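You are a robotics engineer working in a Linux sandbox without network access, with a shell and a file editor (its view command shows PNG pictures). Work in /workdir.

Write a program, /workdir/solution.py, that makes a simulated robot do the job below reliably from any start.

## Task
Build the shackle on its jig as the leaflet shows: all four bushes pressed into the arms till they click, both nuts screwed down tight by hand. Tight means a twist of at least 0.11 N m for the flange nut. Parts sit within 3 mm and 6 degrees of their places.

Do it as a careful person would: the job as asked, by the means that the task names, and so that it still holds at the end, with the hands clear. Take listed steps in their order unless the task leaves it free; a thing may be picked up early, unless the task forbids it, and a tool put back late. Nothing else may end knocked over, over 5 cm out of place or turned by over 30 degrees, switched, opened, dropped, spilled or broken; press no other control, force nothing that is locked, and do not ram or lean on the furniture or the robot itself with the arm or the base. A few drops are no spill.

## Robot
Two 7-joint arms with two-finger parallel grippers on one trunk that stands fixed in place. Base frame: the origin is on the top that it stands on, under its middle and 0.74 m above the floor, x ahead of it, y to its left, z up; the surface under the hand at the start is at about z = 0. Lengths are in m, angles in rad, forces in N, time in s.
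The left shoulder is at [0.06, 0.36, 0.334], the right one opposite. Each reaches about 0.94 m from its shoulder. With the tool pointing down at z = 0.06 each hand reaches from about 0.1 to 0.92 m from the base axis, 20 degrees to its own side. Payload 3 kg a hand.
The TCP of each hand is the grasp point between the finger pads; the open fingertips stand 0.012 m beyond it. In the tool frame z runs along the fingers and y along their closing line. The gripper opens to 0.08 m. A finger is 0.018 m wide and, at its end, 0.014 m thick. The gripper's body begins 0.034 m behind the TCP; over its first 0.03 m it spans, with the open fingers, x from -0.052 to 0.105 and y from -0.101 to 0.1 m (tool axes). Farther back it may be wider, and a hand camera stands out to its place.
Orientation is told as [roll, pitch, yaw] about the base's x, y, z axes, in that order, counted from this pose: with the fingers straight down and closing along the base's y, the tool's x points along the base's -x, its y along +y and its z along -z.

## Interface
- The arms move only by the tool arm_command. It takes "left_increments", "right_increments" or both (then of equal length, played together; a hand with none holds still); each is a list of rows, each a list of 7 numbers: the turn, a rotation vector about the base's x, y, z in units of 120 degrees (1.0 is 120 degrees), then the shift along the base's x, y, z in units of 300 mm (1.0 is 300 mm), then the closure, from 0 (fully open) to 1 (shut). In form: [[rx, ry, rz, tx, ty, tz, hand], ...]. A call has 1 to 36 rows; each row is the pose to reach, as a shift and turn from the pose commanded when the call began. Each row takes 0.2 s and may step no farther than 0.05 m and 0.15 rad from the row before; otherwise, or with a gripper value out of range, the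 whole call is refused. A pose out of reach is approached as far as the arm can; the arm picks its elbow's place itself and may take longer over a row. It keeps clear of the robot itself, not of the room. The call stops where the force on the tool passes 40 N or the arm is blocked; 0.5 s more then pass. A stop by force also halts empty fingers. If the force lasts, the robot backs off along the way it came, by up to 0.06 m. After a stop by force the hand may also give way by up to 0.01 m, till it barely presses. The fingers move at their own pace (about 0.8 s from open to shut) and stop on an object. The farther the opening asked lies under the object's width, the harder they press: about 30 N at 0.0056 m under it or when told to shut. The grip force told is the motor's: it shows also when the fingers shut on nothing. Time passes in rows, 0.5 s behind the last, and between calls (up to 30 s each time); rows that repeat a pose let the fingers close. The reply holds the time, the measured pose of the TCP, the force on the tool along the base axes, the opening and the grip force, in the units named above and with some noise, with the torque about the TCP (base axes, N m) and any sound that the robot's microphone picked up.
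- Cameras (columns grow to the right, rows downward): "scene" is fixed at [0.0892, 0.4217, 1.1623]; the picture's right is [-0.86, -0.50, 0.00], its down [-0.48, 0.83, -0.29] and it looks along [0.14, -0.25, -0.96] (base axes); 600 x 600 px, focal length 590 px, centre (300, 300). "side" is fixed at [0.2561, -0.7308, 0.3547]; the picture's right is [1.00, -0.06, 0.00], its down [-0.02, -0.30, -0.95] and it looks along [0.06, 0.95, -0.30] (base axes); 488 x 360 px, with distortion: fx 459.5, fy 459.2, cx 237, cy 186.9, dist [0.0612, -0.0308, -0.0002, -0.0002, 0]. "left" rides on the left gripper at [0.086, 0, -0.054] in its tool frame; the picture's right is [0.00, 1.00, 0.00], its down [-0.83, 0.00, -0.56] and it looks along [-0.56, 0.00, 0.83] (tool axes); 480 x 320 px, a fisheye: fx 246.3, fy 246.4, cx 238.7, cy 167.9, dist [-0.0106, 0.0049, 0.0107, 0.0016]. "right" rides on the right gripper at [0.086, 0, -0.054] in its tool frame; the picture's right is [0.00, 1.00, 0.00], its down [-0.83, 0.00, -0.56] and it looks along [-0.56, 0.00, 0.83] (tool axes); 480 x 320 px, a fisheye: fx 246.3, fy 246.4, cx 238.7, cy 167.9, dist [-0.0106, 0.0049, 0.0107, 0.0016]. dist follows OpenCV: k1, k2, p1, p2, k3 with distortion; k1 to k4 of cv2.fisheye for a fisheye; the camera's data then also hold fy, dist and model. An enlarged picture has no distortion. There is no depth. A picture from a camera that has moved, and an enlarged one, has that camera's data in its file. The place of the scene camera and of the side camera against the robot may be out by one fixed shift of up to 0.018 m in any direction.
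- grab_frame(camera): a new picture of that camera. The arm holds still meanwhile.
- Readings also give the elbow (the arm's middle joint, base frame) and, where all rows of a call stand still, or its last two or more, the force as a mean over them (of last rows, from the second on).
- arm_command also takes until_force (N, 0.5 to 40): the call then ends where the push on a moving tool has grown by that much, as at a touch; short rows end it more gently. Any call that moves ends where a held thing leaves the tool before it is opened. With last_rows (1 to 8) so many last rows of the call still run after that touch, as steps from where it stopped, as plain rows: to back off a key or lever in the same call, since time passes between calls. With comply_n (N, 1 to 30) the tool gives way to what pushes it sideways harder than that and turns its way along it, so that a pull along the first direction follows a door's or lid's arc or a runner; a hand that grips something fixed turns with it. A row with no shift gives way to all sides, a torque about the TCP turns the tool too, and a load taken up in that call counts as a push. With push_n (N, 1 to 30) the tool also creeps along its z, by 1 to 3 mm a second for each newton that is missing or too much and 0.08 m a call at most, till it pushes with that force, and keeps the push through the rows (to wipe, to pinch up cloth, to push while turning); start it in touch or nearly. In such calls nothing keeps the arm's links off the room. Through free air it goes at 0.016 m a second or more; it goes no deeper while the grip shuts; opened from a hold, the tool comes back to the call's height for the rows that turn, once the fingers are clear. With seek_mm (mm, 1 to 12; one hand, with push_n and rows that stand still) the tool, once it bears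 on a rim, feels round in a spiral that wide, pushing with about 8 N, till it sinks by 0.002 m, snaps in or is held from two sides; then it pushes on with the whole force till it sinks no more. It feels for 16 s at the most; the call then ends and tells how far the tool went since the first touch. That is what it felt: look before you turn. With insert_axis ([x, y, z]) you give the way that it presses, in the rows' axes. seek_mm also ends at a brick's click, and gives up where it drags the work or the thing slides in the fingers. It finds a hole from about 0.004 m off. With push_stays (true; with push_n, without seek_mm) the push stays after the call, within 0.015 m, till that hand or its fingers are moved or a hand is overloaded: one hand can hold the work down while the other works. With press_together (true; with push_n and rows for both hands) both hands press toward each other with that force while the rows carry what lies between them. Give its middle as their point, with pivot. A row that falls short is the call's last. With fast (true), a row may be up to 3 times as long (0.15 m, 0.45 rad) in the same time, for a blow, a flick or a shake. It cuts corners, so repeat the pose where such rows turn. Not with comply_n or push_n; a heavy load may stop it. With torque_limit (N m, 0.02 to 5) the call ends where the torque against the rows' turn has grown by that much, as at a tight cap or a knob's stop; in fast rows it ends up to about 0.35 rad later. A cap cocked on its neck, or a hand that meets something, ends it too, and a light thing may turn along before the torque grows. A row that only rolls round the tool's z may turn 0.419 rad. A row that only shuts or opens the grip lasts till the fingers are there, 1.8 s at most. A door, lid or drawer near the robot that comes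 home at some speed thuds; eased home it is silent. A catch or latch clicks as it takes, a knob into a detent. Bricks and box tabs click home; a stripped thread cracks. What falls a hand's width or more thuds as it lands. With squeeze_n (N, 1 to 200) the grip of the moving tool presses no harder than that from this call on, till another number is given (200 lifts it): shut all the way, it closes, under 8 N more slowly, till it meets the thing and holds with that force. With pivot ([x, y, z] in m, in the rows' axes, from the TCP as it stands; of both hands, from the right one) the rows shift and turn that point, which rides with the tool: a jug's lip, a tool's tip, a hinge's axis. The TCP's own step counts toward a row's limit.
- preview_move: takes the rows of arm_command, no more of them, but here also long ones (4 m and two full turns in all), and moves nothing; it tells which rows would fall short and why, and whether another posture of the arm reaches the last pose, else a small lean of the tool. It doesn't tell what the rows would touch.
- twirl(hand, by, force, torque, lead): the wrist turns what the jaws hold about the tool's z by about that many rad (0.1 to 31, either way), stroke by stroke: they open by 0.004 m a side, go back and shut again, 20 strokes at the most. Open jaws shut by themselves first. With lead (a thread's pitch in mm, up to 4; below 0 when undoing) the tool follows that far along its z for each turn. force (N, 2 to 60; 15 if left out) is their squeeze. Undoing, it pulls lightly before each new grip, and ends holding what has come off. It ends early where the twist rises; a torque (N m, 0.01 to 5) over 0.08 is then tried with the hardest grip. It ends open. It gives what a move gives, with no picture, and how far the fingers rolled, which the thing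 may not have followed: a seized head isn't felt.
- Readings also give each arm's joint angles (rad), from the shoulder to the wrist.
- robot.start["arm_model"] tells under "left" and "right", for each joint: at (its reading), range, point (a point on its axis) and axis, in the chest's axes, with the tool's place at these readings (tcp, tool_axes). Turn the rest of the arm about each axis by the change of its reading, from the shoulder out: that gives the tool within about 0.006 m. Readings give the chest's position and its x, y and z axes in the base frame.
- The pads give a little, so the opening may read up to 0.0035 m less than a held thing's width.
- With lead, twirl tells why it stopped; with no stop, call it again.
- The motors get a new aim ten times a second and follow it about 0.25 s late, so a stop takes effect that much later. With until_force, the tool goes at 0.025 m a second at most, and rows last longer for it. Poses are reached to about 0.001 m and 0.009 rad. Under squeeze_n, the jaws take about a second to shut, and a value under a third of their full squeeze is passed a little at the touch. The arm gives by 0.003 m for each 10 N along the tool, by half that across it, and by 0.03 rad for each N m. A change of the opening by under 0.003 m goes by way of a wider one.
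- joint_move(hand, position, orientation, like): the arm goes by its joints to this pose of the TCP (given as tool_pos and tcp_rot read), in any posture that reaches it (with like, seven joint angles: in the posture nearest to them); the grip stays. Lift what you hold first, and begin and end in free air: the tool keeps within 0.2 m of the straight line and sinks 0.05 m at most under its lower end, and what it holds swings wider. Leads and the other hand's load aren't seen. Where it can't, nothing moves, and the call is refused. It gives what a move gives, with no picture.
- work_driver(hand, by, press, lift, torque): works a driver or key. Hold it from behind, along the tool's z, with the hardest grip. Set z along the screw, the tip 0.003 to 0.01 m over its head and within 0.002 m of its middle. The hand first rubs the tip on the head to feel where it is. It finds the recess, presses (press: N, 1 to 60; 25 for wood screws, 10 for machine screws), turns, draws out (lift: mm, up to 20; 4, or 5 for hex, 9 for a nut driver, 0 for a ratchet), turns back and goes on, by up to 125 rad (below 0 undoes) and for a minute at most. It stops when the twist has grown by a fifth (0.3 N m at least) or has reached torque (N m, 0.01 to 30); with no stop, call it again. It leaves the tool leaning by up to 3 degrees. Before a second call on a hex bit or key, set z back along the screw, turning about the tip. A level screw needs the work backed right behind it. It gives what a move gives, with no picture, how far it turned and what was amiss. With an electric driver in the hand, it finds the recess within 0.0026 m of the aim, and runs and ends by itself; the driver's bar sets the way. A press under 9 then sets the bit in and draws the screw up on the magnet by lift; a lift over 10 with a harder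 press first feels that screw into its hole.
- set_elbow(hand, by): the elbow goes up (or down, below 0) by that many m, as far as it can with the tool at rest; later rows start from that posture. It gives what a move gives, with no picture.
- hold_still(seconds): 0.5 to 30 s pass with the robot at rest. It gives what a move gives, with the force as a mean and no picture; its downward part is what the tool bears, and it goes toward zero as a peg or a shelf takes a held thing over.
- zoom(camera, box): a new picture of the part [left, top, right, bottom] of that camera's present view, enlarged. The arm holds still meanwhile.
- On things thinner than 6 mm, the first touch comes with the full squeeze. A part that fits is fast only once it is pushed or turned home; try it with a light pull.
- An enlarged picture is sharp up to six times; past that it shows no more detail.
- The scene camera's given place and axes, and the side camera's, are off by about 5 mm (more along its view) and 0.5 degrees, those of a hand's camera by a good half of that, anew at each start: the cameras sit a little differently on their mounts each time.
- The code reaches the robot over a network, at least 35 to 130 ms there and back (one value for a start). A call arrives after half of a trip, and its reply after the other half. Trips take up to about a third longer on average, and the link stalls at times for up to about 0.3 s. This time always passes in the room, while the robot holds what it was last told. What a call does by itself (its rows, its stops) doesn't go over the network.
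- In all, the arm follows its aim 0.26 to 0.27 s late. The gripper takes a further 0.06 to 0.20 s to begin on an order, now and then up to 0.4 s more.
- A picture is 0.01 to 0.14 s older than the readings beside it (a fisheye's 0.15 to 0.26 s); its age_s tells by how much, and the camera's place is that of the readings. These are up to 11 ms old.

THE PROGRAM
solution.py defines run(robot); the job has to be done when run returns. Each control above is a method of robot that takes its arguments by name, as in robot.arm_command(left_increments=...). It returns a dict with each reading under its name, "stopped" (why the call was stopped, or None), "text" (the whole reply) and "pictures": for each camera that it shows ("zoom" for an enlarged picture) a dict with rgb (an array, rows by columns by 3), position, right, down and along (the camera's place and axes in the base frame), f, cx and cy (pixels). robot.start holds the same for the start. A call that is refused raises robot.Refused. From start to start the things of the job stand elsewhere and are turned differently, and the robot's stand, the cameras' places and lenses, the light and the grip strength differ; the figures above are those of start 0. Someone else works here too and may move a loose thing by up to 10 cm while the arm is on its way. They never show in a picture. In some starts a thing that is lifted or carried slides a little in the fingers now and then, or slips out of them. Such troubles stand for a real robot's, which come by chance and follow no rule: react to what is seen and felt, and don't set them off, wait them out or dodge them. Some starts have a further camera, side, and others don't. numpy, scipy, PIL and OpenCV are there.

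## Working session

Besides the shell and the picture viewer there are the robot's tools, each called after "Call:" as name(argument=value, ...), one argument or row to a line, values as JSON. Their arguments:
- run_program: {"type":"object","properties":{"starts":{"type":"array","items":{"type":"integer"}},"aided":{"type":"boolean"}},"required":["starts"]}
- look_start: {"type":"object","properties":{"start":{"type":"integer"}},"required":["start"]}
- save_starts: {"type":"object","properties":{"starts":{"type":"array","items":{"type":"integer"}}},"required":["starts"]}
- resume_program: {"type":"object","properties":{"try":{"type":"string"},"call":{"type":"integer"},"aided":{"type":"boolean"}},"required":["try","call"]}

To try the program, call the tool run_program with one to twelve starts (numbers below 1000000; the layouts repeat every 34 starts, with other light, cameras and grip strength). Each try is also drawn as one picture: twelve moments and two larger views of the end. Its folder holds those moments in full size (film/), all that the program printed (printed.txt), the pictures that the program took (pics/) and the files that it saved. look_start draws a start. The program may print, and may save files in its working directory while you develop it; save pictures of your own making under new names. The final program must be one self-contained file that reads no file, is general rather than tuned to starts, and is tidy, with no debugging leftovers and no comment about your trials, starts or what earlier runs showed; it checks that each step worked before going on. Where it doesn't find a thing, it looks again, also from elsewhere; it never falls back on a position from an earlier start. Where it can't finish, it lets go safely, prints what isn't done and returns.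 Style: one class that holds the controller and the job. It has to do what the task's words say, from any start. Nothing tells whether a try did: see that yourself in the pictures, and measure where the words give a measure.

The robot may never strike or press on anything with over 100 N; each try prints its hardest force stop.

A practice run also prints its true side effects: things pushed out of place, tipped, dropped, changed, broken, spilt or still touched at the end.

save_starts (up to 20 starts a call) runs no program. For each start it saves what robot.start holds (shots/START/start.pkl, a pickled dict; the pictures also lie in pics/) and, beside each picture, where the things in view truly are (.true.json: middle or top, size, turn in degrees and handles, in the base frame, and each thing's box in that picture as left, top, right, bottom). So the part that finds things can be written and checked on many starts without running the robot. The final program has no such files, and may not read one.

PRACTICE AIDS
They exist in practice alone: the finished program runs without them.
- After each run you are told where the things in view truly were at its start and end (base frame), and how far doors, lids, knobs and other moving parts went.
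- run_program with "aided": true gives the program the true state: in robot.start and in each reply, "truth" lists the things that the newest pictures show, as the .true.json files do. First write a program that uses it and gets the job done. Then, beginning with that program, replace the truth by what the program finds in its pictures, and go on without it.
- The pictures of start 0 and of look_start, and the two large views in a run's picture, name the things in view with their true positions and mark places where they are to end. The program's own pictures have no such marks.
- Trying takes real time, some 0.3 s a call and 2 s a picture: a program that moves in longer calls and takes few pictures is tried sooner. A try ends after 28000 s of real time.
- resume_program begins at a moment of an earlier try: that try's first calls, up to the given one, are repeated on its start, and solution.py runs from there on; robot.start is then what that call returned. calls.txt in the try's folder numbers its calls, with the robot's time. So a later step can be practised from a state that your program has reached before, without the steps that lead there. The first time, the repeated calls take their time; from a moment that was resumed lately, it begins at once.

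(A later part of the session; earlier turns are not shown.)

```bash
cd /workdir && cat src/e_job.py
```

```text
    # ------------------------------------------------------------ planning

    def seating(self, hand, part, grip, seat):
        """The best stance in which a part that is held so is let go on its seat."""
        if seat is None or part.kind == 'nut' and (grip.grasp[2, 2] > -0.99 or grip.width > 20):
            return None
        offers = [Record(seat=seat @ side, height=height, pose=shift(z=height) @ seat @ side @ grip.grasp,
                         opening=grip.width + SLACK, cost=height / 100)
                  for side, height in product(symmetries(part.kind), (9, 26) if part.kind == 'bush' else (0,))]
        return self.best_stance([hand], offers, self.obstacles(part), 50)

    def staging(self, hand, part, grip, seat=None):
        """The best stance in which a part that is held so is set upright on a free spot."""
        things, points = self.obstacles(part)
        sides = [side for side in symmetries(part.kind) if (side @ grip.grasp)[2, 2] < -0.5]
        if not sides:
            return None
        spots = np.array(list(product(range(200, 500, 30), range(-450, 460, 30))))
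        room = cKDTree(points[:, :2]).query(spots)[0] - np.abs(SHAPES[part.kind].skin[:, 0]).max()
        reach = np.min([norm(spots - (60, y), axis=1) for y in (-360, 360)], 0)
        costs = (np.maximum(0, 70 - room) / 30 + np.maximum(0, 330 - reach) / 50
                 + np.maximum(0, 170 - norm(spots - self.jig[:2, 3], axis=1)) / 20
                 + norm(spots - part.pose[:2, 3], axis=1) / 1000 + 100 * (room < 10))
        rests = [(0, sides[0])]
        if part.kind in ('bush', 'nut'):
            tipped = nudge(np.r_[0, 0, 0, 0.3 * np.cross(grip.grasp[:3, 2], (0, 0, -1)) / max(0.7, norm(grip.grasp[:2, 2]))])
            rests.append((1.5, shift(z=-carry(tipped, SHAPES[part.kind].skin)[:, 2].min()) @ tipped))
        seats = [(costs[i] + cost, shift(*spots[i]) @ spin @ rest)
                 for i, spin, (cost, rest) in product(np.argsort(costs)[:4], spins(8), rests)]
        offers = [Record(seat=seat, pose=seat @ grip.grasp, opening=grip.width + SLACK, cost=cost) for cost, seat in seats]
        return self.best_stance([hand], offers, (things, points), 50)

    def meeting(self, giver, part, grip, seat=None):
        """Where, and with which grip, the other hand takes over a part that is held so."""
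        grasp, obstacles = grip.grasp, self.obstacles(part)
        giving = carry(grasp, np.vstack([HAND_SKIN, skin(fingers(grip.width), 5), skin(fingers(grip.width + SLACK), 5)]))
        choices = [each for each in grips(part.kind, np.eye(4))
                   if each.cost < 0.05 and HOLDS[part.kind][each.family[0]].pose[2, 2] < -0.999]
        for each in choices:
            local = carry(inv(each.grasp), giving)
            each.room = min(distance(HAND_BODY + fingers(each.width + slack), local + (0, 0, back)).min()
                            for slack, back in ((0, 0), (SLACK, 0), (SLACK, 15)))
        for taking in sorted((each for each in choices if each.room > 1.5), key=lambda each: -each.room)[:3]:
            across = grasp[:3, 2] - taking.grasp[:3, 2]
            aside = np.cross(across, grasp[:3, 1] + 0.1 * grasp[:3, 0])
            axes = np.c_[np.cross(across, aside), across, aside]
            facing = frame(axes / norm(axes, axis=0), grasp[:3, 3])
            poses = [shift(*point) @ turn('z', pi * (giver == 'left')) @ turn('y', angle) @ inv(facing)
                     for point in ((420, 0, 280), (480, 0, 360)) for angle in radians(range(0, 360, 30))]
            costs = np.full((2, len(poses)), np.inf)
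            for row, hand, held in zip(costs, (giver, OTHER[giver]), (grip, taking)):
                offers = [Record(index=i, pose=pose @ held.grasp, opening=OPEN, cost=0) for i, pose in enumerate(poses)]
                for stance in self.stances(hand, offers, obstacles, 80):
                    row[stance.index] = stance.cost
            if costs.sum(0).min() < np.inf:
                return Record(pose=poses[costs.sum(0).argmin()], grip=taking, cost=0)
        return None

    def plan_pick(self, part, seat, known):
        """The best stance for picking a part up so that it can be seated, else staged, else handed over."""
        obstacles, ways = self.obstacles(part), grips(part.kind, part.pose)
        poses = part.pose @ np.array([grip.grasp for grip in ways])

        def picks(hand):
            here = self.pose(hand)
            moves = (norm(poses[:, :3, 3] - 70 * poses[:, :3, 2] - here[:3, 3], axis=1)
                     + 70 * norm(poses[:, :3, :3] - here[:3, :3], axis=(1, 2)))
            offers = [Record(grip=grip, pose=pose, opening=grip.width + SLACK, cost=grip.cost + min(1, move / 200))
                      for grip, pose, move in zip(ways, poses, moves) if pose[2, 2] < -0.45]
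            return self.stances(hand, offers, obstacles)

        sequels = (self.seating, self.staging, self.meeting)
        for sequel, stream in zip(sequels, tee(merge(*map(picks, SIDES), key=COST), 3)):
            tries, best, least = set(), None, np.inf
            for pick in stream:
                key = sequel.__name__, pick.hand, pick.grip.family
                tries.add(key)
                if pick.cost > least - 1.3 or len(tries) > 30:
                    break
                if key not in known:
                    known[key] = sequel(pick.hand, part, pick.grip, seat)
                if known[key] and pick.cost + known[key].cost < least:
                    best, least = pick, pick.cost + known[key].cost
            if best:
                return best
        return None

    # ------------------------------------------------------------ handling

    def feel(self, hand, goal, force, pace=1.2):
        """Goes slowly to a pose or to a touch; tells whether it got there untouched."""
        return self.glide(hand, [goal], pace=pace, until_force=force)

    def close_on(self, hand, part, grip):
        """Shuts the fingers on a part, which they centre between them; tells whether they have it."""
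        along, _, deep = (inv(part.pose @ grip.grasp) @ self.pose(hand))[:3, 3]
        self.set_opening(hand, 0)
        if not -4 < self.width(hand) - grip.width < 1.5:
            self.set_opening(hand, grip.width + SLACK)
            return False
        part.grasp, part.width, self.held[hand] = grip.grasp @ shift(along, 0, deep), grip.width, part
        return True

    def let_go(self, hand, back=50):
        part, pose = self.held[hand], self.pose(hand)
        part.pose, self.held[hand] = pose @ inv(part.grasp), None
        self.set_opening(hand, part.width + SLACK)
        self.glide(hand, [self.aim[hand] @ shift(z=-back)], pace=12)

    def grab(self, part, seat):
        """Grips a part after looks from nearer and nearer; gives the hand that has it, None if none can get at it."""
        pictures, known = [], {}
        for back in (100, 40, 40, 40):
            pick = self.plan_pick(part, seat, known)
            if not pick:
                return None
            hand, goal = pick.hand, pick.pose @ shift(z=-back)
            if len(pictures) > 1 and apart(self.pose(hand), goal) < 12:
                break
            self.opening[hand] = pick.opening
            self.travel(hand, goal, pick)
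            self.inspect(hand, part, pictures)
        self.settle(hand, pick.pose @ shift(z=-back))
        if not (self.feel(hand, pick.pose, 6, 5) and self.close_on(hand, part, pick.grip)):
            self.unsure, self.barred = True, self.barred + [pick]
            self.glide(hand, [goal], pace=12)
            raise RuntimeError(f'the fingers did not get the {part.kind}')
        return hand

    def pick(self, parts, seat=None):
        """Picks up the first of the parts that a hand can get at; gives that hand, or None."""
        hand = next(filter(None, (self.grab(part, seat) for part in parts)), None)
        if hand:
            self.glide(hand, [shift(z=up) @ self.aim[hand] for up in (12, 45)], pace=12)
        return hand

    def hand_over(self, giver, meeting):
        taker, part, grip = OTHER[giver], self.held[giver], meeting.grip
        self.travel(giver, meeting.pose @ part.grasp @ shift(z=-80))
        self.opening[taker] = grip.width + SLACK
        self.travel(taker, meeting.pose @ grip.grasp @ shift(z=-80))
        self.glide(giver, [meeting.pose @ part.grasp])
        self.settle(giver, meeting.pose @ part.grasp)
        self.check_grip(giver)
        part.pose = self.pose(giver) @ inv(part.grasp)
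        goal = part.pose @ grip.grasp
        self.glide(taker, [goal @ shift(z=-25)])
        self.settle(taker, goal @ shift(z=-25))
        if not (self.feel(taker, goal, 6, 3) and self.close_on(taker, part, grip)):
            self.glide(taker, [goal @ shift(z=-80)])
            raise RuntimeError(f'the {part.kind} did not pass from hand to hand')
        self.let_go(giver, 100)
        self.glide(taker, [self.aim[taker] @ shift(z=-60)])

    def put_down(self, hand):
        """Sets the held part down upright on a free spot, by way of the other hand if need be."""
        part = self.held[hand]
        stance = self.staging(hand, part, part)
        if not stance:
            raise RuntimeError(f'there is no place for the {part.kind}')
        self.travel(hand, shift(z=25) @ stance.pose, stance)
        self.check_grip(hand)
        self.settle(hand, shift(z=8) @ stance.seat @ part.grasp)
        self.feel(hand, shift(z=-4) @ stance.seat @ part.grasp, 3)
        self.let_go(hand)
        part.pose = shift(*carry(part.pose, middle(part.kind))[:2]) @ spin_of(part.pose) @ resting(part.kind)

    def put_on(self, stance):
        """Lowers the held part into its socket or over the bolts."""
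        hand, seat, part = stance.hand, stance.seat, self.held[stance.hand]
        entry = (SOCKET_TOP if part.kind == 'bolt' else BOLT_TOP) - carry(seat, SHAPES[part.kind].skin)[:, 2].min()

        def over(height, x=0, y=0, angle=0):
            goal = shift(x, y, height) @ seat @ turn('z', angle * (part.kind == 'bolt')) @ part.grasp
            foot = inv(part.grasp)[:3, 3]
            askew = (goal - self.pose(hand))[:3, :3] @ foot
            return shift(*askew * (part.kind == 'bolt' and norm(askew) < 1.5)) @ goal

        def height():
            return (self.pose(hand) @ inv(part.grasp))[2, 3] - seat[2, 3]

        self.travel(hand, over(entry + 28), stance)
        self.check_grip(hand)
        self.glide(hand, [over(entry + 12)], pace=15)
        self.glide(hand, [over(entry + 3)], pace=5)
        for x, y, angle in PECKS:
            self.glide(hand, [over(entry + 2, x, y, angle)], pace=3)
            self.feel(hand, over(entry - 7, x, y, angle), 7, 1)
            say('peck', np.array((x, y, angle)), round(height() - entry, 1), (self.pose(hand) @ inv(part.grasp) - seat)[:2, 3], self.force(hand))
            if height() > entry - 2.5:
                continue
            if not self.now['stopped'] and self.feel(hand, over(min(entry - 7, stance.height + 4), angle=angle), 7, 5):
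                self.feel(hand, over(stance.height - 2 * (part.kind != 'bush'), angle=angle), 4)
            say('down', (self.pose(hand) @ inv(part.grasp) - seat)[:3, 3], self.force(hand))
            if height() < {'bolt': 2, 'arm': 3, 'spacer': 3}.get(part.kind, entry):
                return
        self.barred.append(stance)
        self.glide(hand, [over(entry + 28)], pace=12)
        raise RuntimeError(f'the {part.kind} does not go on')

    # ------------------------------------------------------------ the job

    def holder(self):
        return next((hand for hand in SIDES if self.held[hand]), None)

    def bring(self, parts, seat=None):
        """Gets one of the parts into a hand, which can seat it or set it down; gives that hand."""
        hand = self.holder()
        if hand and not any(self.held[hand] is part for part in parts):
            self.put_down(hand)
        hand = self.holder() or self.pick(parts, seat)
        if not hand:
            self.barred = []
            others = [thing for thing in self.things if self.loose(thing) and not any(thing is part for part in parts)]
            others = [thing for thing in others if norm(thing.pose[:3, 3] - parts[0].pose[:3, 3]) < 150]
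            if self.pick(sorted(others, key=lambda thing: norm(thing.pose[:3, 3] - parts[0].pose[:3, 3]))):
                self.put_down(self.holder())
            self.unsure = True
            raise RuntimeError(f'no hand can get at the {parts[0].kind}')
        part = self.held[hand]
        if not (self.seating(hand, part, part, seat) or self.staging(hand, part, part)):
            self.hand_over(hand, self.meeting(hand, part, part))
        return self.holder()

    def in_the_way(self, part):
        """Whether a part lies where the shackle and the fingers need room."""
        x, y, z = carry(inv(self.jig) @ part.pose, SHAPES[part.kind].skin).T
        return ((np.hypot(np.maximum(0, np.abs(x) - HALF_SPAN), y) < 34) & (z > 17)).any()

    def fetch(self, kind, seat):
        """Clears the jig and gets a part of a kind into a hand that can seat it; gives that hand's stance."""
        for _ in range(8):
            loose = [thing for thing in self.things if self.loose(thing)]
            parts = sorted((part for part in loose if part.kind == kind),
                           key=lambda part: (not self.in_the_way(part), round(3 * lean(part.pose))))
            if not parts:
                self.unsure = True
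                raise RuntimeError(f'no loose {kind} is to be seen')
            strays = [part for part in loose if self.in_the_way(part) and part is not parts[0]]
            if strays:
                self.put_down(self.bring(strays))
                continue
            hand = self.bring(parts, seat)
            stance = self.seating(hand, self.held[hand], self.held[hand], seat)
            if stance:
                return stance
            self.put_down(hand)
        raise RuntimeError(f'the {kind} cannot be brought to the jig')

    def add(self, kind, seat):
        """Builds a part in."""
        stance = self.fetch(kind, seat)
        hand, part = stance.hand, self.held[stance.hand]
        checkpoint(self)
        self.put_on(stance)
        self.heard = ''
        if kind == 'nut':
            checkpoint(self)
            self.tighten(hand, seat)
        self.let_go(hand)
        self.built.append(part)
        part.pose = shift(*(part.pose - stance.seat)[:2, 3] * (kind == 'arm')) @ stance.seat
        try: self.inspect(hand, Record(kind=kind, pose=part.pose), [])
        except RuntimeError: self.unsure = False

    def centre_arm(self):
        """Shifts the newest arm so that its eyes are round about the bolts."""
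        arm = [part for part in self.built if part.kind == 'arm'][-1]
        seat = self.jig @ shift(z=min(arm.pose[2, 3], (arm.pose @ shift(z=14))[2, 3]))
        hand = self.grab(arm, seat)
        if hand:
            seat = min((seat @ side for side in symmetries('arm')), key=lambda pose: apart(pose, arm.pose))
            for way in (1.5, -1.5, 0):
                self.feel(hand, shift(z=0.5) @ seat @ shift(way) @ arm.grasp, 8)
            self.let_go(hand)
            arm.pose = seat

    def press(self, seat):
        """Presses a bush home with two fingertips astride its bolt."""
        top = seat @ shift(z=20)
        offers = [Record(pose=top @ spin @ turn('y', pitch) @ DOWN @ shift(PAD_HALF * np.sign(pitch), 0, -PAD_END - 1.5),
                         opening=15, cost=0) for spin, pitch in product(spins(12), radians((0, 48)))]
        stance = self.best_stance(SIDES, offers, self.obstacles(self.built[-1]), 50)
        if not stance:
            self.barred = []
            raise RuntimeError('no hand can get at the bush to press it')
        hand, self.opening[stance.hand] = stance.hand, 15
        self.travel(hand, shift(z=90) @ stance.pose, stance)
        self.feel(hand, shift(z=16) @ stance.pose, 5, 5)
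        self.feel(hand, shift(z=-3) @ stance.pose, 8)
        say('press touch', (self.pose(hand) - stance.pose)[:3, 3], self.force(hand))
        standing = (self.pose(hand) - stance.pose)[2, 3] > 6
        for force in () if standing else (25, 36):
            if 'snap' not in self.heard:
                self.feel(hand, shift(z=-16) @ stance.pose, force)
                say('pressed', (self.pose(hand) - stance.pose)[:3, 3], self.force(hand), 'snap' in self.heard)
        self.glide(hand, [shift(z=90) @ stance.pose])
        if 'snap' not in self.heard:
            self.centre_arm()
            raise RuntimeError('the bush has not clicked home')

    def tighten(self, hand, seat):
        """Screws the held nut down till it is tight."""
        part = self.held[hand]
        for _ in range(3):
            self.call('twirl', hand=hand, by=25, force=15, torque=0.18, lead=1.75)
            self.reckon_anew(hand)
            say('twirl', (self.pose(hand) @ inv(part.grasp) - seat)[:3, 3], self.now['text'][-500:])

    def survey(self):
        for hand in SIDES:
            self.glide(hand, [shift(z=max(0, 380 - self.pose(hand)[2, 3])) @ self.pose(hand)])
        pictures = self.photograph_table()
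        self.find_fixtures(pictures)
        self.calibrate(pictures)
        self.find_loose_parts(pictures)

    def insist(self, step, *arguments):
        """Repeats a step till it works, with a new look at the table where things may have moved."""
        self.barred = []
        for left in reversed(range(8)):
            try:
                if self.unsure and not self.holder():
                    self.find_loose_parts(self.photograph_table())
                return step(*arguments)
            except RuntimeError as trouble:
                if not left:
                    raise
                print(f'Trying again: {trouble}.')
                say(f'#{COUNT[0]} TROUBLE', trouble)

    def withdraw(self):
        """Sets down what is still held and takes both hands away."""
        for hand in sorted(SIDES, key=lambda hand: not self.held[hand]):
            for step in [self.put_down] * bool(self.held[hand]) + [self.park]:
                try:
                    step(hand)
                except RuntimeError as trouble:
                    print(f'While withdrawing: {trouble}.')

    def build(self):
        try:
            if not self.things:
                self.insist(self.survey)
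            for kind, x, z in STEPS[len(self.built):]:
                checkpoint(self)
                self.insist(self.add, kind, self.jig @ shift(x, 0, z))
                if kind == 'bush':
                    self.insist(self.press, self.jig @ shift(x, 0, z))
            print('The shackle is built.')
        except RuntimeError as trouble:
            print(f'Given up, as {trouble}. Not built in:', ', '.join(step[0] for step in STEPS[len(self.built):]))
        self.withdraw()


def run(robot):
    ShackleBuilder(robot).build()
```

```bash
cd /workdir && cat src/c_motion.py
```

```text
SIDES = {'left': 1, 'right': -1}
OTHER = {'left': 'right', 'right': 'left'}
OPEN, SLACK = 80, 10
PITCH, TIGHT = 1.75, 0.2
PECKS = [(0, 0, 0)] * 2 + [(radius * np.cos(0.8 * pi * i), radius * np.sin(0.8 * pi * i), 0)
                           for radius in (0.9, 1.8) for i in range(5)]
TWISTS = [(0, 0, radians(degrees)) for degrees in (0, 7, -7, 14, -14, 21, -21, 28, -28, 35, -35, 42, -42, 49, -49)]
COST = attrgetter('cost')
STEPS = [(kind, x, z) for kind, z in (('bolt', 12), ('arm', 24), ('bush', 26), ('spacer', 46), ('arm', 68), ('bush', 70),
                                      ('nut', 90)) for x in ((0,) if kind in ('arm', 'spacer') else ENDS)]


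class ShackleBuilder:
    """Controls the robot and does the job. A step that fails raises RuntimeError."""

    def __init__(self, robot):
        self.robot = robot
        self.now = robot.start
        self.heard = ''
        self.moved = False
        self.lens = {hand: robot.start['pictures'][hand] for hand in SIDES}
        self.links = {hand: {key: np.array(value) for key, value in robot.start['arm_model'][hand].items()}
                      for hand in SIDES}
        self.chest = 1000 * np.array(robot.start['chest position'])
        self.mount = {hand: MOUNT for hand in SIDES}
        self.aim = {hand: self.pose(hand) for hand in SIDES}
        self.landings = {hand: 1 for hand in SIDES}
        self.opening = {hand: OPEN for hand in SIDES}
        self.held = {hand: None for hand in SIDES}
        self.things = []
        self.built = []
        self.jig = np.eye(4)
        self.barred = []
        self.unsure = False
        self.lookouts = cycle(((350, 100, 480), (320, 40, 440), (380, 150, 460)))

    # ------------------------------------------------------------ readings

    def call(self, control, **arguments):
        try:
            self.now = getattr(self.robot, control)(**arguments)
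        except self.robot.Refused as refusal:
            raise RuntimeError(f'{control} was refused: {refusal}') from refusal
        self.heard += self.now['text']
        self.moved = control != 'hold_still'

    def pose(self, hand):
        axes = Rotation.from_euler('xyz', self.now[hand + '_tcp_rot']).as_matrix()
        return frame(axes, 1000 * np.array(self.now[hand + '_tool_pos'])) @ DOWN

    def joints(self, hand):
        return np.array(self.now[hand + '_joint angles'])

    def width(self, hand):
        return 1000 * self.now[hand + '_gripper_width']

    def force(self, hand):
        return np.array(self.now[hand + '_ft_force'])

    # ------------------------------------------------------------ kinematics and clearance

    def chain(self, hand, angles):
        """For rows of joint angles: a point on each joint's axis, these axes, and the tool's pose."""
        links, count = self.links[hand], len(angles)
        axes, origin = np.tile(np.eye(3), (count, 1, 1)), np.tile(self.chest, (count, 1))
        points, spindles = np.zeros((2, count, 7, 3))
        for i, (point, axis) in enumerate(zip(1000 * links['point'], links['axis'])):
            points[:, i], spindles[:, i] = axes @ point + origin, axes @ axis
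            axes = axes @ Rotation.from_rotvec(np.outer(angles[:, i] - links['at'][i], axis)).as_matrix()
            origin = points[:, i] - axes @ point
        poses = np.tile(np.eye(4), (count, 1, 1))
        poses[:, :3, :3], poses[:, :3, 3] = axes @ links['tool_axes'].T, axes @ (1000 * links['tcp']) + origin
        return points, spindles, poses

    def postures(self, hand, goals, angles=None, rounds=36):
        """Joint angles for tool poses, with the elbow up, and how strained each is (inf if out of reach)."""
        goals, links = np.array(goals), self.links[hand]
        low, high = (links['range'] + (0.08, -0.08)).T
        if angles is None:
            wrists = goals[:, :3, 3] - 200 * goals[:, :3, 2] - 1000 * links['point'][0]
            angles = np.tile([0, 0.1, 0, 2.2, 0, 0.7, 0], (len(goals), 1))
            angles[:, 0] = np.arctan2(wrists[:, 1], wrists[:, 0]) * links['axis'][0][2]
            _, spindles, poses = self.chain(hand, angles)
            rest = poses[:, :3, :3].transpose(0, 2, 1) @ goals[:, :3, :3]
            roll = np.arctan2(rest[:, 1, 0] - rest[:, 0, 1], rest[:, 0, 0] + rest[:, 1, 1])
            roll *= np.sign(spindles[0, 6] @ poses[0, :3, 2])
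            middle = (low[6] + high[6]) / 2
            angles[:, 6] = (roll - middle + pi) % (2 * pi) - pi + middle
        for count in range(rounds):
            points, spindles, poses = self.chain(hand, angles)
            twist = Rotation.from_matrix(goals[:, :3, :3] @ poses[:, :3, :3].transpose(0, 2, 1)).as_rotvec()
            error = np.c_[goals[:, :3, 3] - poses[:, :3, 3], 200 * twist][..., None]
            effect = np.concatenate([np.cross(spindles, poses[:, None, :3, 3] - points), 200 * spindles], 2)
            pull = (-0.2 * angles * (0, 0, 1, 0, 0.1, 0, 0) * (count < rounds - 10))[..., None]
            for _ in range(2):
                jacobian = effect.transpose(0, 2, 1)
                step = pull + effect @ np.linalg.solve(jacobian @ effect + 200 * np.eye(6), error - jacobian @ pull)
                step = step[..., 0]
                effect = effect * ~((angles >= high) & (step > 0) | (angles <= low) & (step < 0))[..., None]
            angles = np.clip(angles + step / np.maximum(1, np.abs(step).max(1, keepdims=True) / 0.4), low, high)
        margin = np.minimum(angles - low, high - angles)
        strain = (np.maximum(0, 1 - margin / (0.3, 0.2, 0.3, 0.2, 0.3, 0.3, 0.4)) ** 2).sum(1)
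        strain += np.abs(angles[:, 2]) + 0.2 * np.abs(angles[:, 4]) + 3 * np.maximum(0, 0.9 - angles[:, 3])
        return angles, np.where(norm(error, axis=(1, 2)) < 0.5, strain, np.inf)

    def obstacles(self, *without):
        """The things that stand on the table, and points all over them and the robot's stand."""
        things = [thing for thing in self.things if not any(thing is each for each in (*without, *self.held.values()))]
        return things, np.vstack([ROBOT_SKIN] + [carry(thing.pose, SHAPES[thing.kind].skin) for thing in things])

    def arm_gap(self, hand, angles, points):
        """The room between the wrist and forearm at rows of joint angles and the table or the points."""
        joints = self.chain(hand, np.atleast_2d(angles))[0]
        balls = np.vstack([joints[:, 4] + part * (joints[:, 3] - joints[:, 4]) for part in (0, 0.25, 0.5)])
        points = points[points[:, 2] > balls[:, 2].min() - 110]
        leeway = 20 * ((points[:, 0] < 200) & (points[:, 2] > 120))
        return min(headroom(balls), *((norm(points - ball, axis=1) + leeway).min(initial=200) for ball in balls)) - 85

    def stances(self, hand, offers, obstacles, back=100):
        """Of offers of a tool pose, an opening and a cost: those that the hand can take and leave, cheapest first."""
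        offers = [Record(hand=hand, **vars(offer)) for offer in offers if SIDES[hand] * offer.pose[1, 3] > -560]
        for offer in offers:
            offer.cost += np.arccos(-0.9999 * offer.pose[2, 2]) + max(0, -100 - SIDES[hand] * offer.pose[1, 3]) / 200
        offers.sort(key=COST)
        for barred in (each for each in self.barred if each.hand == hand):
            offers = [offer for offer in offers if (np.abs(offer.pose - barred.pose)[:3] > (0.13, 0.13, 0.13, 12)).any()]
        obstacles, waiting = (obstacles[0], np.vstack([obstacles[1], SHOULDERS[OTHER[hand]]])), []
        while offers:
            batch, offers = offers[:36], offers[36:]
            rooms = [hand_room(offer.pose, offer.opening, *obstacles) for offer in batch]
            batch = [(offer, room) for offer, room in zip(batch, rooms) if room > 0]
            if batch:
                poses = [offer.pose @ shift(z=-way) for offer, _ in batch for way in (0, back)]
                angles, strains = self.postures(hand, poses)
                for (offer, room), row, strain in zip(batch, angles[::2], strains.reshape(-1, 2).max(1)):
                    offer.angles, offer.cost = row, offer.cost + strain + max(0, 1 - room / 8)
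                    waiting += [offer] * bool(strain < 3)
                waiting.sort(key=COST)
            while waiting and (not offers or waiting[0].cost < offers[0].cost + 0.5):
                offer = waiting.pop(0)
                ways = [offer.pose @ shift(z=-back * part) for part in (0.2, 0.5, 1)] + [shift(z=12) @ offer.pose]
                if (self.arm_gap(hand, offer.angles, obstacles[1]) > 0
                        and all(hand_room(pose, offer.opening, *obstacles) > 0 for pose in ways)):
                    yield offer

    def best_stance(self, hands, offers, obstacles, back=100):
        return next(merge(*(self.stances(hand, offers, obstacles, back) for hand in hands), key=COST), None)

    # ------------------------------------------------------------ moves

    def rows(self, hand, poses):
        rows, last = [], np.zeros(3)
        for way, spin in (difference(self.aim[hand], pose) for pose in poses):
            last = min(spin, spin * (1 - 2 * pi / (norm(spin) + 1e-9)), key=lambda each: norm(each - last))
            rows.append(np.r_[last / radians(120), way / 300, 1 - self.opening[hand] / OPEN].tolist())
        return {hand + '_increments': rows}

    def play(self, hand, poses, **options):
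        """One call through the poses; tells whether nothing stopped the hand."""
        self.call('arm_command', **self.rows(hand, poses), **options)
        through = not self.now['stopped'] and not any('out of reach' in key for key in self.now)
        self.reckon(hand, poses[-1], through)
        part = self.held[hand]
        if part and self.width(hand) < 3:
            self.held[hand], self.unsure = None, True
            raise RuntimeError(f'the {part.kind} has slipped out of the fingers')
        return through

    def reckon(self, hand, aim, through):
        """Keeps track of the commanded pose.

        The arm lands a little beside its aim, anew with each move, so the aim is reckoned from the
        commands and drawn to the readings only slowly.
        """
        here, (way, spin) = self.pose(hand), difference(self.aim[hand], aim)
        if 'is now the measured one' in self.now['text']:
            aim = here
        elif not through:
            aim = shift(*way * (way @ (here - aim)[:3, 3]) / (way @ way + 1e-9)) @ aim
        miss, twist = difference(aim, here)
        free = norm(self.force(hand)) < 4
        if norm(miss) > (2 if free else 6) or norm(twist) > 0.025:
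            self.reckon_anew(hand)
            return
        gains = [0, 0]
        if free and through and norm(way) > 3:
            self.landings[hand] = min(5, self.landings[hand] + 1)
            gains = [1 / self.landings[hand], 0.3 * (norm(spin) > 0.03)]
        self.aim[hand] = frame(Rotation.from_rotvec(gains[1] * twist).as_matrix() @ aim[:3, :3], aim[:3, 3] + gains[0] * miss)

    def reckon_anew(self, hand):
        self.aim[hand], self.landings[hand] = self.pose(hand), 1

    def glide(self, hand, path, pace=46, rest=0, **options):
        """Goes through poses in straight lines; tells whether nothing stopped the hand."""
        poses = [self.aim[hand]]
        for goal in path:
            start = poses[-1]
            way, spin = difference(start, goal)
            count = int(np.ceil(max(norm(way) / pace, norm(spin) / 0.125)))
            for part in np.arange(1, count + 1) / count:
                poses.append(frame(Rotation.from_rotvec(part * spin).as_matrix() @ start[:3, :3],
                                   start[:3, 3] + part * way))
        poses = (poses[1:] or poses) + [poses[-1]] * rest
        while poses:
            count = 1
            while count < min(36, len(poses)) and norm(difference(self.aim[hand], poses[count])[1]) < 2.9:
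                count += 1
            if not self.play(hand, poses[:count], **options):
                return False
            poses = poses[count:]
            if poses and norm(difference(self.aim[hand], poses[0])[0]) > 49:
                poses.insert(0, shift(*0.5 * (self.aim[hand] - poses[0])[:3, 3]) @ poses[0])
        return True

    def settle(self, hand, goal):
        """Sees that the hand has come to a pose."""
        for _ in range(4):
            if apart(self.aim[hand], goal) < 0.7:
                return
            self.glide(hand, [goal], pace=15, rest=1)
        if apart(self.pose(hand), goal) > 4:
            raise RuntimeError(f'the {hand} hand does not get to its place')

    def set_opening(self, hand, opening):
        self.opening[hand] = opening
        self.play(hand, [self.aim[hand]] * 2)

    def routes(self, hand, goal):
        """Lists of poses that lead to the goal clear of all things: out and up, across by the joints, down and in."""
        things, points = self.obstacles()
        points = np.vstack([points, SHOULDERS[OTHER[hand]], carry(self.pose(OTHER[hand]), HAND_SKIN)])
        ends, held = (self.aim[hand], goal), self.held[hand]
        angles, strain = self.postures(hand, [goal])
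        load = carry(inv(held.grasp), SHAPES[held.kind].skin[::5]) if held else np.zeros((1, 3))
        opening = held.width if held else max(self.opening[hand], self.width(hand))

        def room(pose, margin=0):
            return min(gaps(carry(pose, load), things).min() / 1.5, hand_room(pose, opening + margin, things, points))

        def free(pose):
            margin = min(18, *(apart(pose, end) / 5 - 3 for end in ends))
            return room(pose, max(0, margin)) > margin

        @cache
        def leg(end, height, back, ahead):
            poses = [ends[end], ends[end] @ shift(z=-back)]
            poses.append(shift(ahead, 0, max(0, height - poses[1][2, 3])) @ poses[1])
            least = min(0, room(poses[0])) - 2
            clear = all(room(pose) > least for i in (0, 1) for pose in np.linspace(poses[i], poses[i + 1], 8)[1:])
            return poses if clear else None

        lowest, detours = min(end[2, 3] for end in ends), list(product((0, 100), (0, 140)))
        options = product(np.arange(lowest, max(lowest + 1, 460) * np.isfinite(strain[0]), 30), detours, detours)
        for height, *ways in sorted(options, key=lambda option: option[0] + 0.7 * np.sum(option[1:])):
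            out, back = (leg(end, height, *way) for end, way in enumerate(ways))
            if not out or not back:
                continue
            first, last = self.postures(hand, [out[2], back[2]], np.array([self.joints(hand), angles[0]]), 12)[0]
            sweep = np.linspace(first, last, 3 + int(np.abs(last - first).max() / 0.08))
            arc, chord = self.chain(hand, sweep)[2], np.linspace(out[2], back[2], len(sweep))
            for straight in (0.5, 0, 1):
                path = arc.copy()
                path[:, :3, 3] += straight * (chord - arc)[:, :3, 3]
                path[:, 2, 3] = np.maximum(path[:, 2, 3], height)
                if all(map(free, path[1:-1])):
                    passing, strains = self.postures(hand, path[1:-1:3], sweep[1:-1:3], 12)
                    if strains.max() < np.inf and self.arm_gap(hand, passing, points) > -10:
                        yield [*out[1:], *path[3:-2:3], *back[::-1]]
                        break

    def cross(self, hand, goal, onward=()):
        """Follows the first route that the robot can take to the goal and onward; tells whether it got there."""
        for _ in range(2):
            route = next((route for route in islice(self.routes(hand, goal), 20) if self.allows(hand, [*route, *onward])),
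                         None)
            if route is None:
                break
            if self.glide(hand, route, rest=2):
                return True
        return False

    def allows(self, hand, poses):
        """Whether the robot's own limits let a hand go through the poses."""
        return 'would fall short' not in self.robot.preview_move(**self.rows(hand, poses))['text']

    def arrive(self, hand, goal, stance=None):
        """Takes a hand to a pose in free air, if it can go there and on to the stance; else the stance is barred."""
        other = OTHER[hand]
        if not self.held[other] and SIDES[other] * self.pose(other)[1, 3] < min(750, 700 - SIDES[hand] * goal[1, 3]):
            self.park(other)
        if self.cross(hand, goal, [stance.pose] if stance else []):
            self.settle(hand, goal)
            return True
        self.barred += [stance] * bool(stance)
        return False

    def travel(self, hand, goal, stance=None):
        if not self.arrive(hand, goal, stance):
            raise RuntimeError(f'the {hand} hand finds no way')

    def park(self, hand):
        if not self.cross(hand, tool((140, 820 * SIDES[hand], 400), SIDES[hand])):
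            raise RuntimeError(f'the {hand} hand cannot get out of the way')
```

```bash
cd /workdir && cat src/d_look.py src/z_dev.py src/z_run.py mk.sh
```

```text
    # ------------------------------------------------------------ pictures

    def look(self, hand, point, radius):
        """An enlarged picture of what lies that near to a point, from where the hand is."""
        if self.moved:
            self.call('hold_still', seconds=0.5)
        lens, pose = self.lens[hand], self.pose(hand)
        x, y, z = carry(inv(pose @ self.mount[hand]), point)
        aside = np.hypot(x, y) + 1e-9
        scale = lens['f'] * np.arctan2(aside, z) / aside
        half = np.clip(1.08 * lens['f'] * np.arctan2(radius, norm((x, y, z))), 30, 158)
        u, v = np.clip((lens['cx'] + scale * x, lens['cy'] + scale * y), half, (480 - half, 320 - half))
        reply = self.robot.zoom(camera=hand, box=[int(u - half), int(v - half), int(u + half), int(v + half)])
        shot = reply['pictures']['zoom']
        picture = Record(rgb=shot['rgb'], f=shot['f'], centre=np.array((shot['cx'], shot['cy'])) - 0.5,
                         hand=hand, tool=pose, width=self.width(hand), camera=pose @ self.mount[hand])
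        find_edges(picture)
        return picture

    def photograph_table(self):
        """Pictures of the whole work area, straight down from six places, other ones than last time."""
        pictures, (x, inner, height) = [], next(self.lookouts)
        for hand, side in SIDES.items():
            for y in side * (inner + np.array((0, 200, 400))):
                if self.arrive(hand, viewpoint((x, y, 0), 0, -CAMERA_TILT, height)):
                    pictures += [self.look(hand, (x + dx, y + dy, 0), 165) for dx in (-170, 120) for dy in (-150, 150)]
        return pictures

    def find_fixtures(self, pictures):
        """Finds the jig, the leaflet and both kit boards."""
        maps = edge_maps(pictures)

        def places(kind, lying, degrees, count):
            return [pose for _, pose in scan(maps, kind, lying, [0], radians(degrees), count)]

        def fitted(kind, pose):
            views = showing(pictures, pose[:3, 3], 100)
            return refine(kind, pose, views, FLAT, (7, 5, 3, 2, 2), shift(*pose[:3, 3]))

        jig = places('jig', np.eye(4), range(0, 360, 3), 1)[0]
        self.things = [max((fitted('jig', jig @ spin) for spin in spins(2)), key=attrgetter('clear')),
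                       fitted('leaflet', places('leaflet', turn('z', -pi / 2) @ turn('x', 1.1), range(-25, 26), 1)[0])]
        first, *others = places('spacer board', np.eye(4), range(-45, 45, 2), 30)
        boards = [first] + [pose for pose in others if norm(pose[:3, 3] - first[:3, 3]) > 220][:1]
        self.things += max(([fitted(kind, pose) for kind, pose in zip(kinds, boards)]
                            for kinds in (PLATES[1:], PLATES[:0:-1])), key=lambda pair: sum(each.clear for each in pair))

    def photograph_jig(self):
        """Pictures of each of the jig's two sockets in turn, from all round and by both hands."""
        jig, pictures = self.things[0].pose, []
        for hand in reversed(SIDES):
            views = []
            for yaw, along, reach in zip(radians((0, 90, 180, 270)), (-40, 40, 40, -40), (220, 300, 300, 220)):
                offers = [Record(pose=viewpoint(carry(jig, (along, 0, 15)), yaw + aside, pitch, reach), opening=OPEN,
                                 cost=abs(aside)) for aside, pitch in product((-0.35, 0, 0.35), (-0.2, 0, 0.25, 0.5))]
                views += islice(self.stances(hand, offers, self.obstacles(), 0), 1)
            for view in sorted(views, key=lambda view: view.angles[6]):
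                if self.arrive(hand, view.pose):
                    pictures += [self.look(hand, carry(jig, (x, 0, 15)), 58) for x in (-52, 52)]
        return pictures

    def calibrate(self, overview, pictures):
        """Learns how the cameras sit on the hands, and where the jig is."""
        self.mount, self.jig = fit_mounts(self.things[0].pose, pictures, overview)
        for picture in pictures + overview:
            picture.camera = picture.tool @ self.mount[picture.hand]
            find_edges(picture)
        self.things = [refine(thing.kind, thing.pose, showing(overview, thing.pose[:3, 3], 100), FLAT, (7, 5, 3, 2, 2))
                       for thing in self.things]
        self.things[0].pose = self.jig
        if clearness('jig', self.jig, pictures) < 0.2:
            raise RuntimeError('the cameras do not make out the jig')

    def find_loose_parts(self, pictures):
        """Finds all parts that are not built in yet."""
        self.things = [thing for thing in self.things if not self.loose(thing)]
        wanted = {kind: count - sum(thing.kind == kind for thing in self.things) for kind, count in KIT.items()}
        self.things += find_parts(pictures, self.things, wanted)
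        self.unsure = False

    def loose(self, thing):
        return thing.kind in KIT and not any(thing is each for each in self.built)

    def inspect(self, hand, part, pictures):
        """Adds a close picture of a part to the earlier ones and finds the part anew; tells whether it is there."""
        radius = norm(SHAPES[part.kind].skin - middle(part.kind), axis=1).max()
        pictures.append(self.look(hand, carry(part.pose, middle(part.kind)), radius + 10))
        starts = [part.pose]
        if len(pictures) == 1 and part.kind in ('bush', 'nut'):
            starts.append(part.pose @ shift(*middle(part.kind)) @ turn('x', pi) @ shift(*-middle(part.kind)))
        offers = []
        for pose in starts:
            if len(pictures) == 1:
                pose = search(part.kind, pose, pictures, shifted(pose, 7, 0.7), 0.6)
            if part.kind == 'nut':
                pose = search(part.kind, pose, pictures, [pose @ turn('z', a) for a in radians(np.arange(-30, 30, 2))], 0.3)
            level = min(lean(pose), pi - lean(pose)) < 0.02 and part.kind != 'spacer'
            spread = (1, 1, 0.1, 0.002, 0.002, 0.05) if level else (1, 1, 1, 0.05, 0.05, 0.05)
            offers.append(refine(part.kind, pose, pictures, spread, (2, 1.5, 1, 0.7, 0.5, 0.4)))
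        best = max(offers, key=attrgetter('clear'))
        part.pose, part.clear = best.pose, best.clear
        return best.clear > 0.22

    def check_grip(self, hand):
        """Looks how the held part sits in the fingers: at a bolt's head, at the nearer eye of a link."""
        part, pose = self.held[hand], self.pose(hand)
        seen, camera = pose @ inv(part.grasp), (pose @ self.mount[hand])[:3, 3]
        spots = {'bolt': [(0, 0, 8)], 'bush': [middle('bush')], 'nut': [middle('nut')]}.get(
            part.kind, [middle(part.kind) + (x, 0, 0) for x in ENDS])
        pictures = [self.look(hand, min(carry(seen, spots), key=lambda spot: norm(spot - camera)), 23)]
        part.grasp, part.clear = fit_grip(part.kind, part.grasp, pictures)


import pickle, time, os, re, traceback
np.set_printoptions(precision=2, suppress=True, linewidth=200)
LOG = open('log.txt', 'w'); COUNT = [0]; SHOTS = []
def say(*a):
    print(*a, file=LOG, flush=True)
def ptxt(T):
    return f'{T[:3,3]} lean{np.degrees(lean(T)):.1f} yaw{np.degrees(np.arctan2(T[1,0],T[0,0])):.1f}'
def dtxt(T):
    a, b = difference(np.eye(4), T); return f'{a} {np.degrees(b).round(1)}'
class Spy:
    def __init__(s, r): s.r = r; s.start = r.start; s.Refused = r.Refused; s.text = open('texts.txt', 'w')
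    def __getattr__(s, name):
        def f(**k):
            out = getattr(s.r, name)(**k); COUNT[0] += 1
            if name == 'preview_move':
                print(COUNT[0], name, out['text'][:300].replace('\n', ' ') if 'would fall' in out['text'] else 'ok', file=s.text, flush=True)
            elif name != 'zoom':
                h = 'left' if 'left_increments' in k or k.get('hand') == 'left' else 'right'
                extra = ' ; '.join(l for l in out['text'].split('\n') if not re.match(r'(left_|right_|time|chest|\w+ joints allow)', l))
                opts = {a: (len(b) if 'incr' in a else b) for a, b in k.items()}
                print(COUNT[0], name, opts, out['time'], h, 1000 * np.array(out[h + '_tool_pos']), out[h + '_ft_force'], out[h + '_gripper_width'], extra, file=s.text, flush=True)
            if 'truth' in out: s.truth = out['truth']
            return out
        return f
B = ShackleBuilder
def wrap(name, after):
    old = getattr(B, name)
    def new(self, *a, **k):
        before = [x.pose.copy() for x in a if hasattr(x, 'pose')], {h: p.grasp.copy() for h, p in self.held.items() if p}
        t = time.process_time()
        out = None
        try:
            out = old(self, *a, **k)
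        finally:
            try: say(f'#{COUNT[0]} t{self.now["time"]:.0f} c{time.process_time()-t:.1f} {name}', after(self, out, before, *a))
            except Exception as e: say(f'#{COUNT[0]}', name, 'failed')
        return out
    setattr(B, name, new)
def keep(self, out, before, *a):
    d = {k: v for k, v in vars(out).items() if k in ('f', 'centre', 'hand', 'tool', 'width', 'camera')}
    d['png'] = cv2.imencode('.png', out.rgb)[1]; d['truth'] = getattr(self.robot, 'truth', None) if 'truth' in vars(self.robot) else None
    d['things'] = [dict(kind=t.kind, pose=self.pose(h) @ inv(t.grasp) if h else t.pose) for t in self.things for h in [next((h for h, p in self.held.items() if p is t), None)]]
    pickle.dump(d, open(f'pic{COUNT[0]}.pkl', 'wb'))
_look = B.look
def look(self, *a):
    out = _look(self, *a); keep(self, out, None); return out
B.look = look
wrap('inspect', lambda s, o, b, h, part, pics: f'{part.kind} {ptxt(part.pose)} d{carry(part.pose,middle(part.kind))-carry(b[0][0],middle(part.kind))} clear{part.clear:.2f}')
wrap('check_grip', lambda s, o, b, h: f'{dtxt(inv(s.held[h].grasp) @ b[1][h])} clear{s.held[h].clear:.2f}')
wrap('plan_pick', lambda s, o, b, part, *a: f'{o.hand} w{o.grip.width} tilt{np.degrees(lean(o.pose@DOWN)):.0f} rel{np.degrees(lean(o.grip.grasp@DOWN)):.0f} cost{o.cost:.2f}')
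wrap('close_on', lambda s, o, b, h, part, *a: f'{part.kind} {s.width(h):.1f}')
wrap('put_on', lambda s, o, b, st: '')
wrap('put_down', lambda s, o, b, h: f'{s.pose(h)[:2,3]}')
wrap('centre_arm', lambda s, o, b: '')
wrap('hand_over', lambda s, o, b, *a: '')
wrap('press', lambda s, o, b, *a: re.findall(r'heard: \w+', s.heard))
wrap('calibrate', lambda s, o, b, *a: f'{ptxt(s.jig)} ' + ' '.join(dtxt(inv(MOUNT) @ m) for m in s.mount.values()))
wrap('find_loose_parts', lambda s, o, b, *a: ' '.join(f'{t.kind[:2]}{np.degrees(lean(t.pose)):.0f}:{t.clear:.2f}' for t in s.things))
def checkpoint(b):
    pickle.dump({k: v for k, v in vars(b).items() if k not in ('robot', 'lookouts')}, open(f'state{COUNT[0]}.pkl', 'wb')); say(f'checkpoint {COUNT[0]}')
def builder(robot):
    spy = Spy(robot)
    if os.path.exists('/workdir/resume.pkl'):
        b = B.__new__(B); vars(b).update(pickle.load(open('/workdir/resume.pkl', 'rb'))); b.robot = spy
        for k,v in vars(B(Record(start=pickle.load(open('/workdir/shots/8/start.pkl','rb'))))).items(): vars(b).setdefault(k,v)
        if 'aim' not in pickle.load(open('/workdir/resume.pkl', 'rb')): b.aim={h:b.pose(h) for h in SIDES}; b.landings={h:1 for h in SIDES}
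        COUNT[0] = int(open('/workdir/resume.txt').read())
        return b, True
    return B(spy), False
def run(robot):
    b, resumed = builder(robot)
    try: b.build()
    except Exception: say(traceback.format_exc()); print('CRASH')
    import resource
    print(b.now['time'], round(time.process_time()), resource.getrusage(resource.RUSAGE_SELF).ru_maxrss // 1024, 'MB')
#!/bin/bash
cd /workdir; rm -f resume.pkl resume.txt
cat src/[a-e]_*.py src/z_dev.py src/z_run.py > solution.py
if [ -n "$1" ]; then cp runs/$1/state$2.pkl resume.pkl; echo $2 > resume.txt; fi
python -m pyflakes solution.py 2>/dev/null; python -m py_compile solution.py
```

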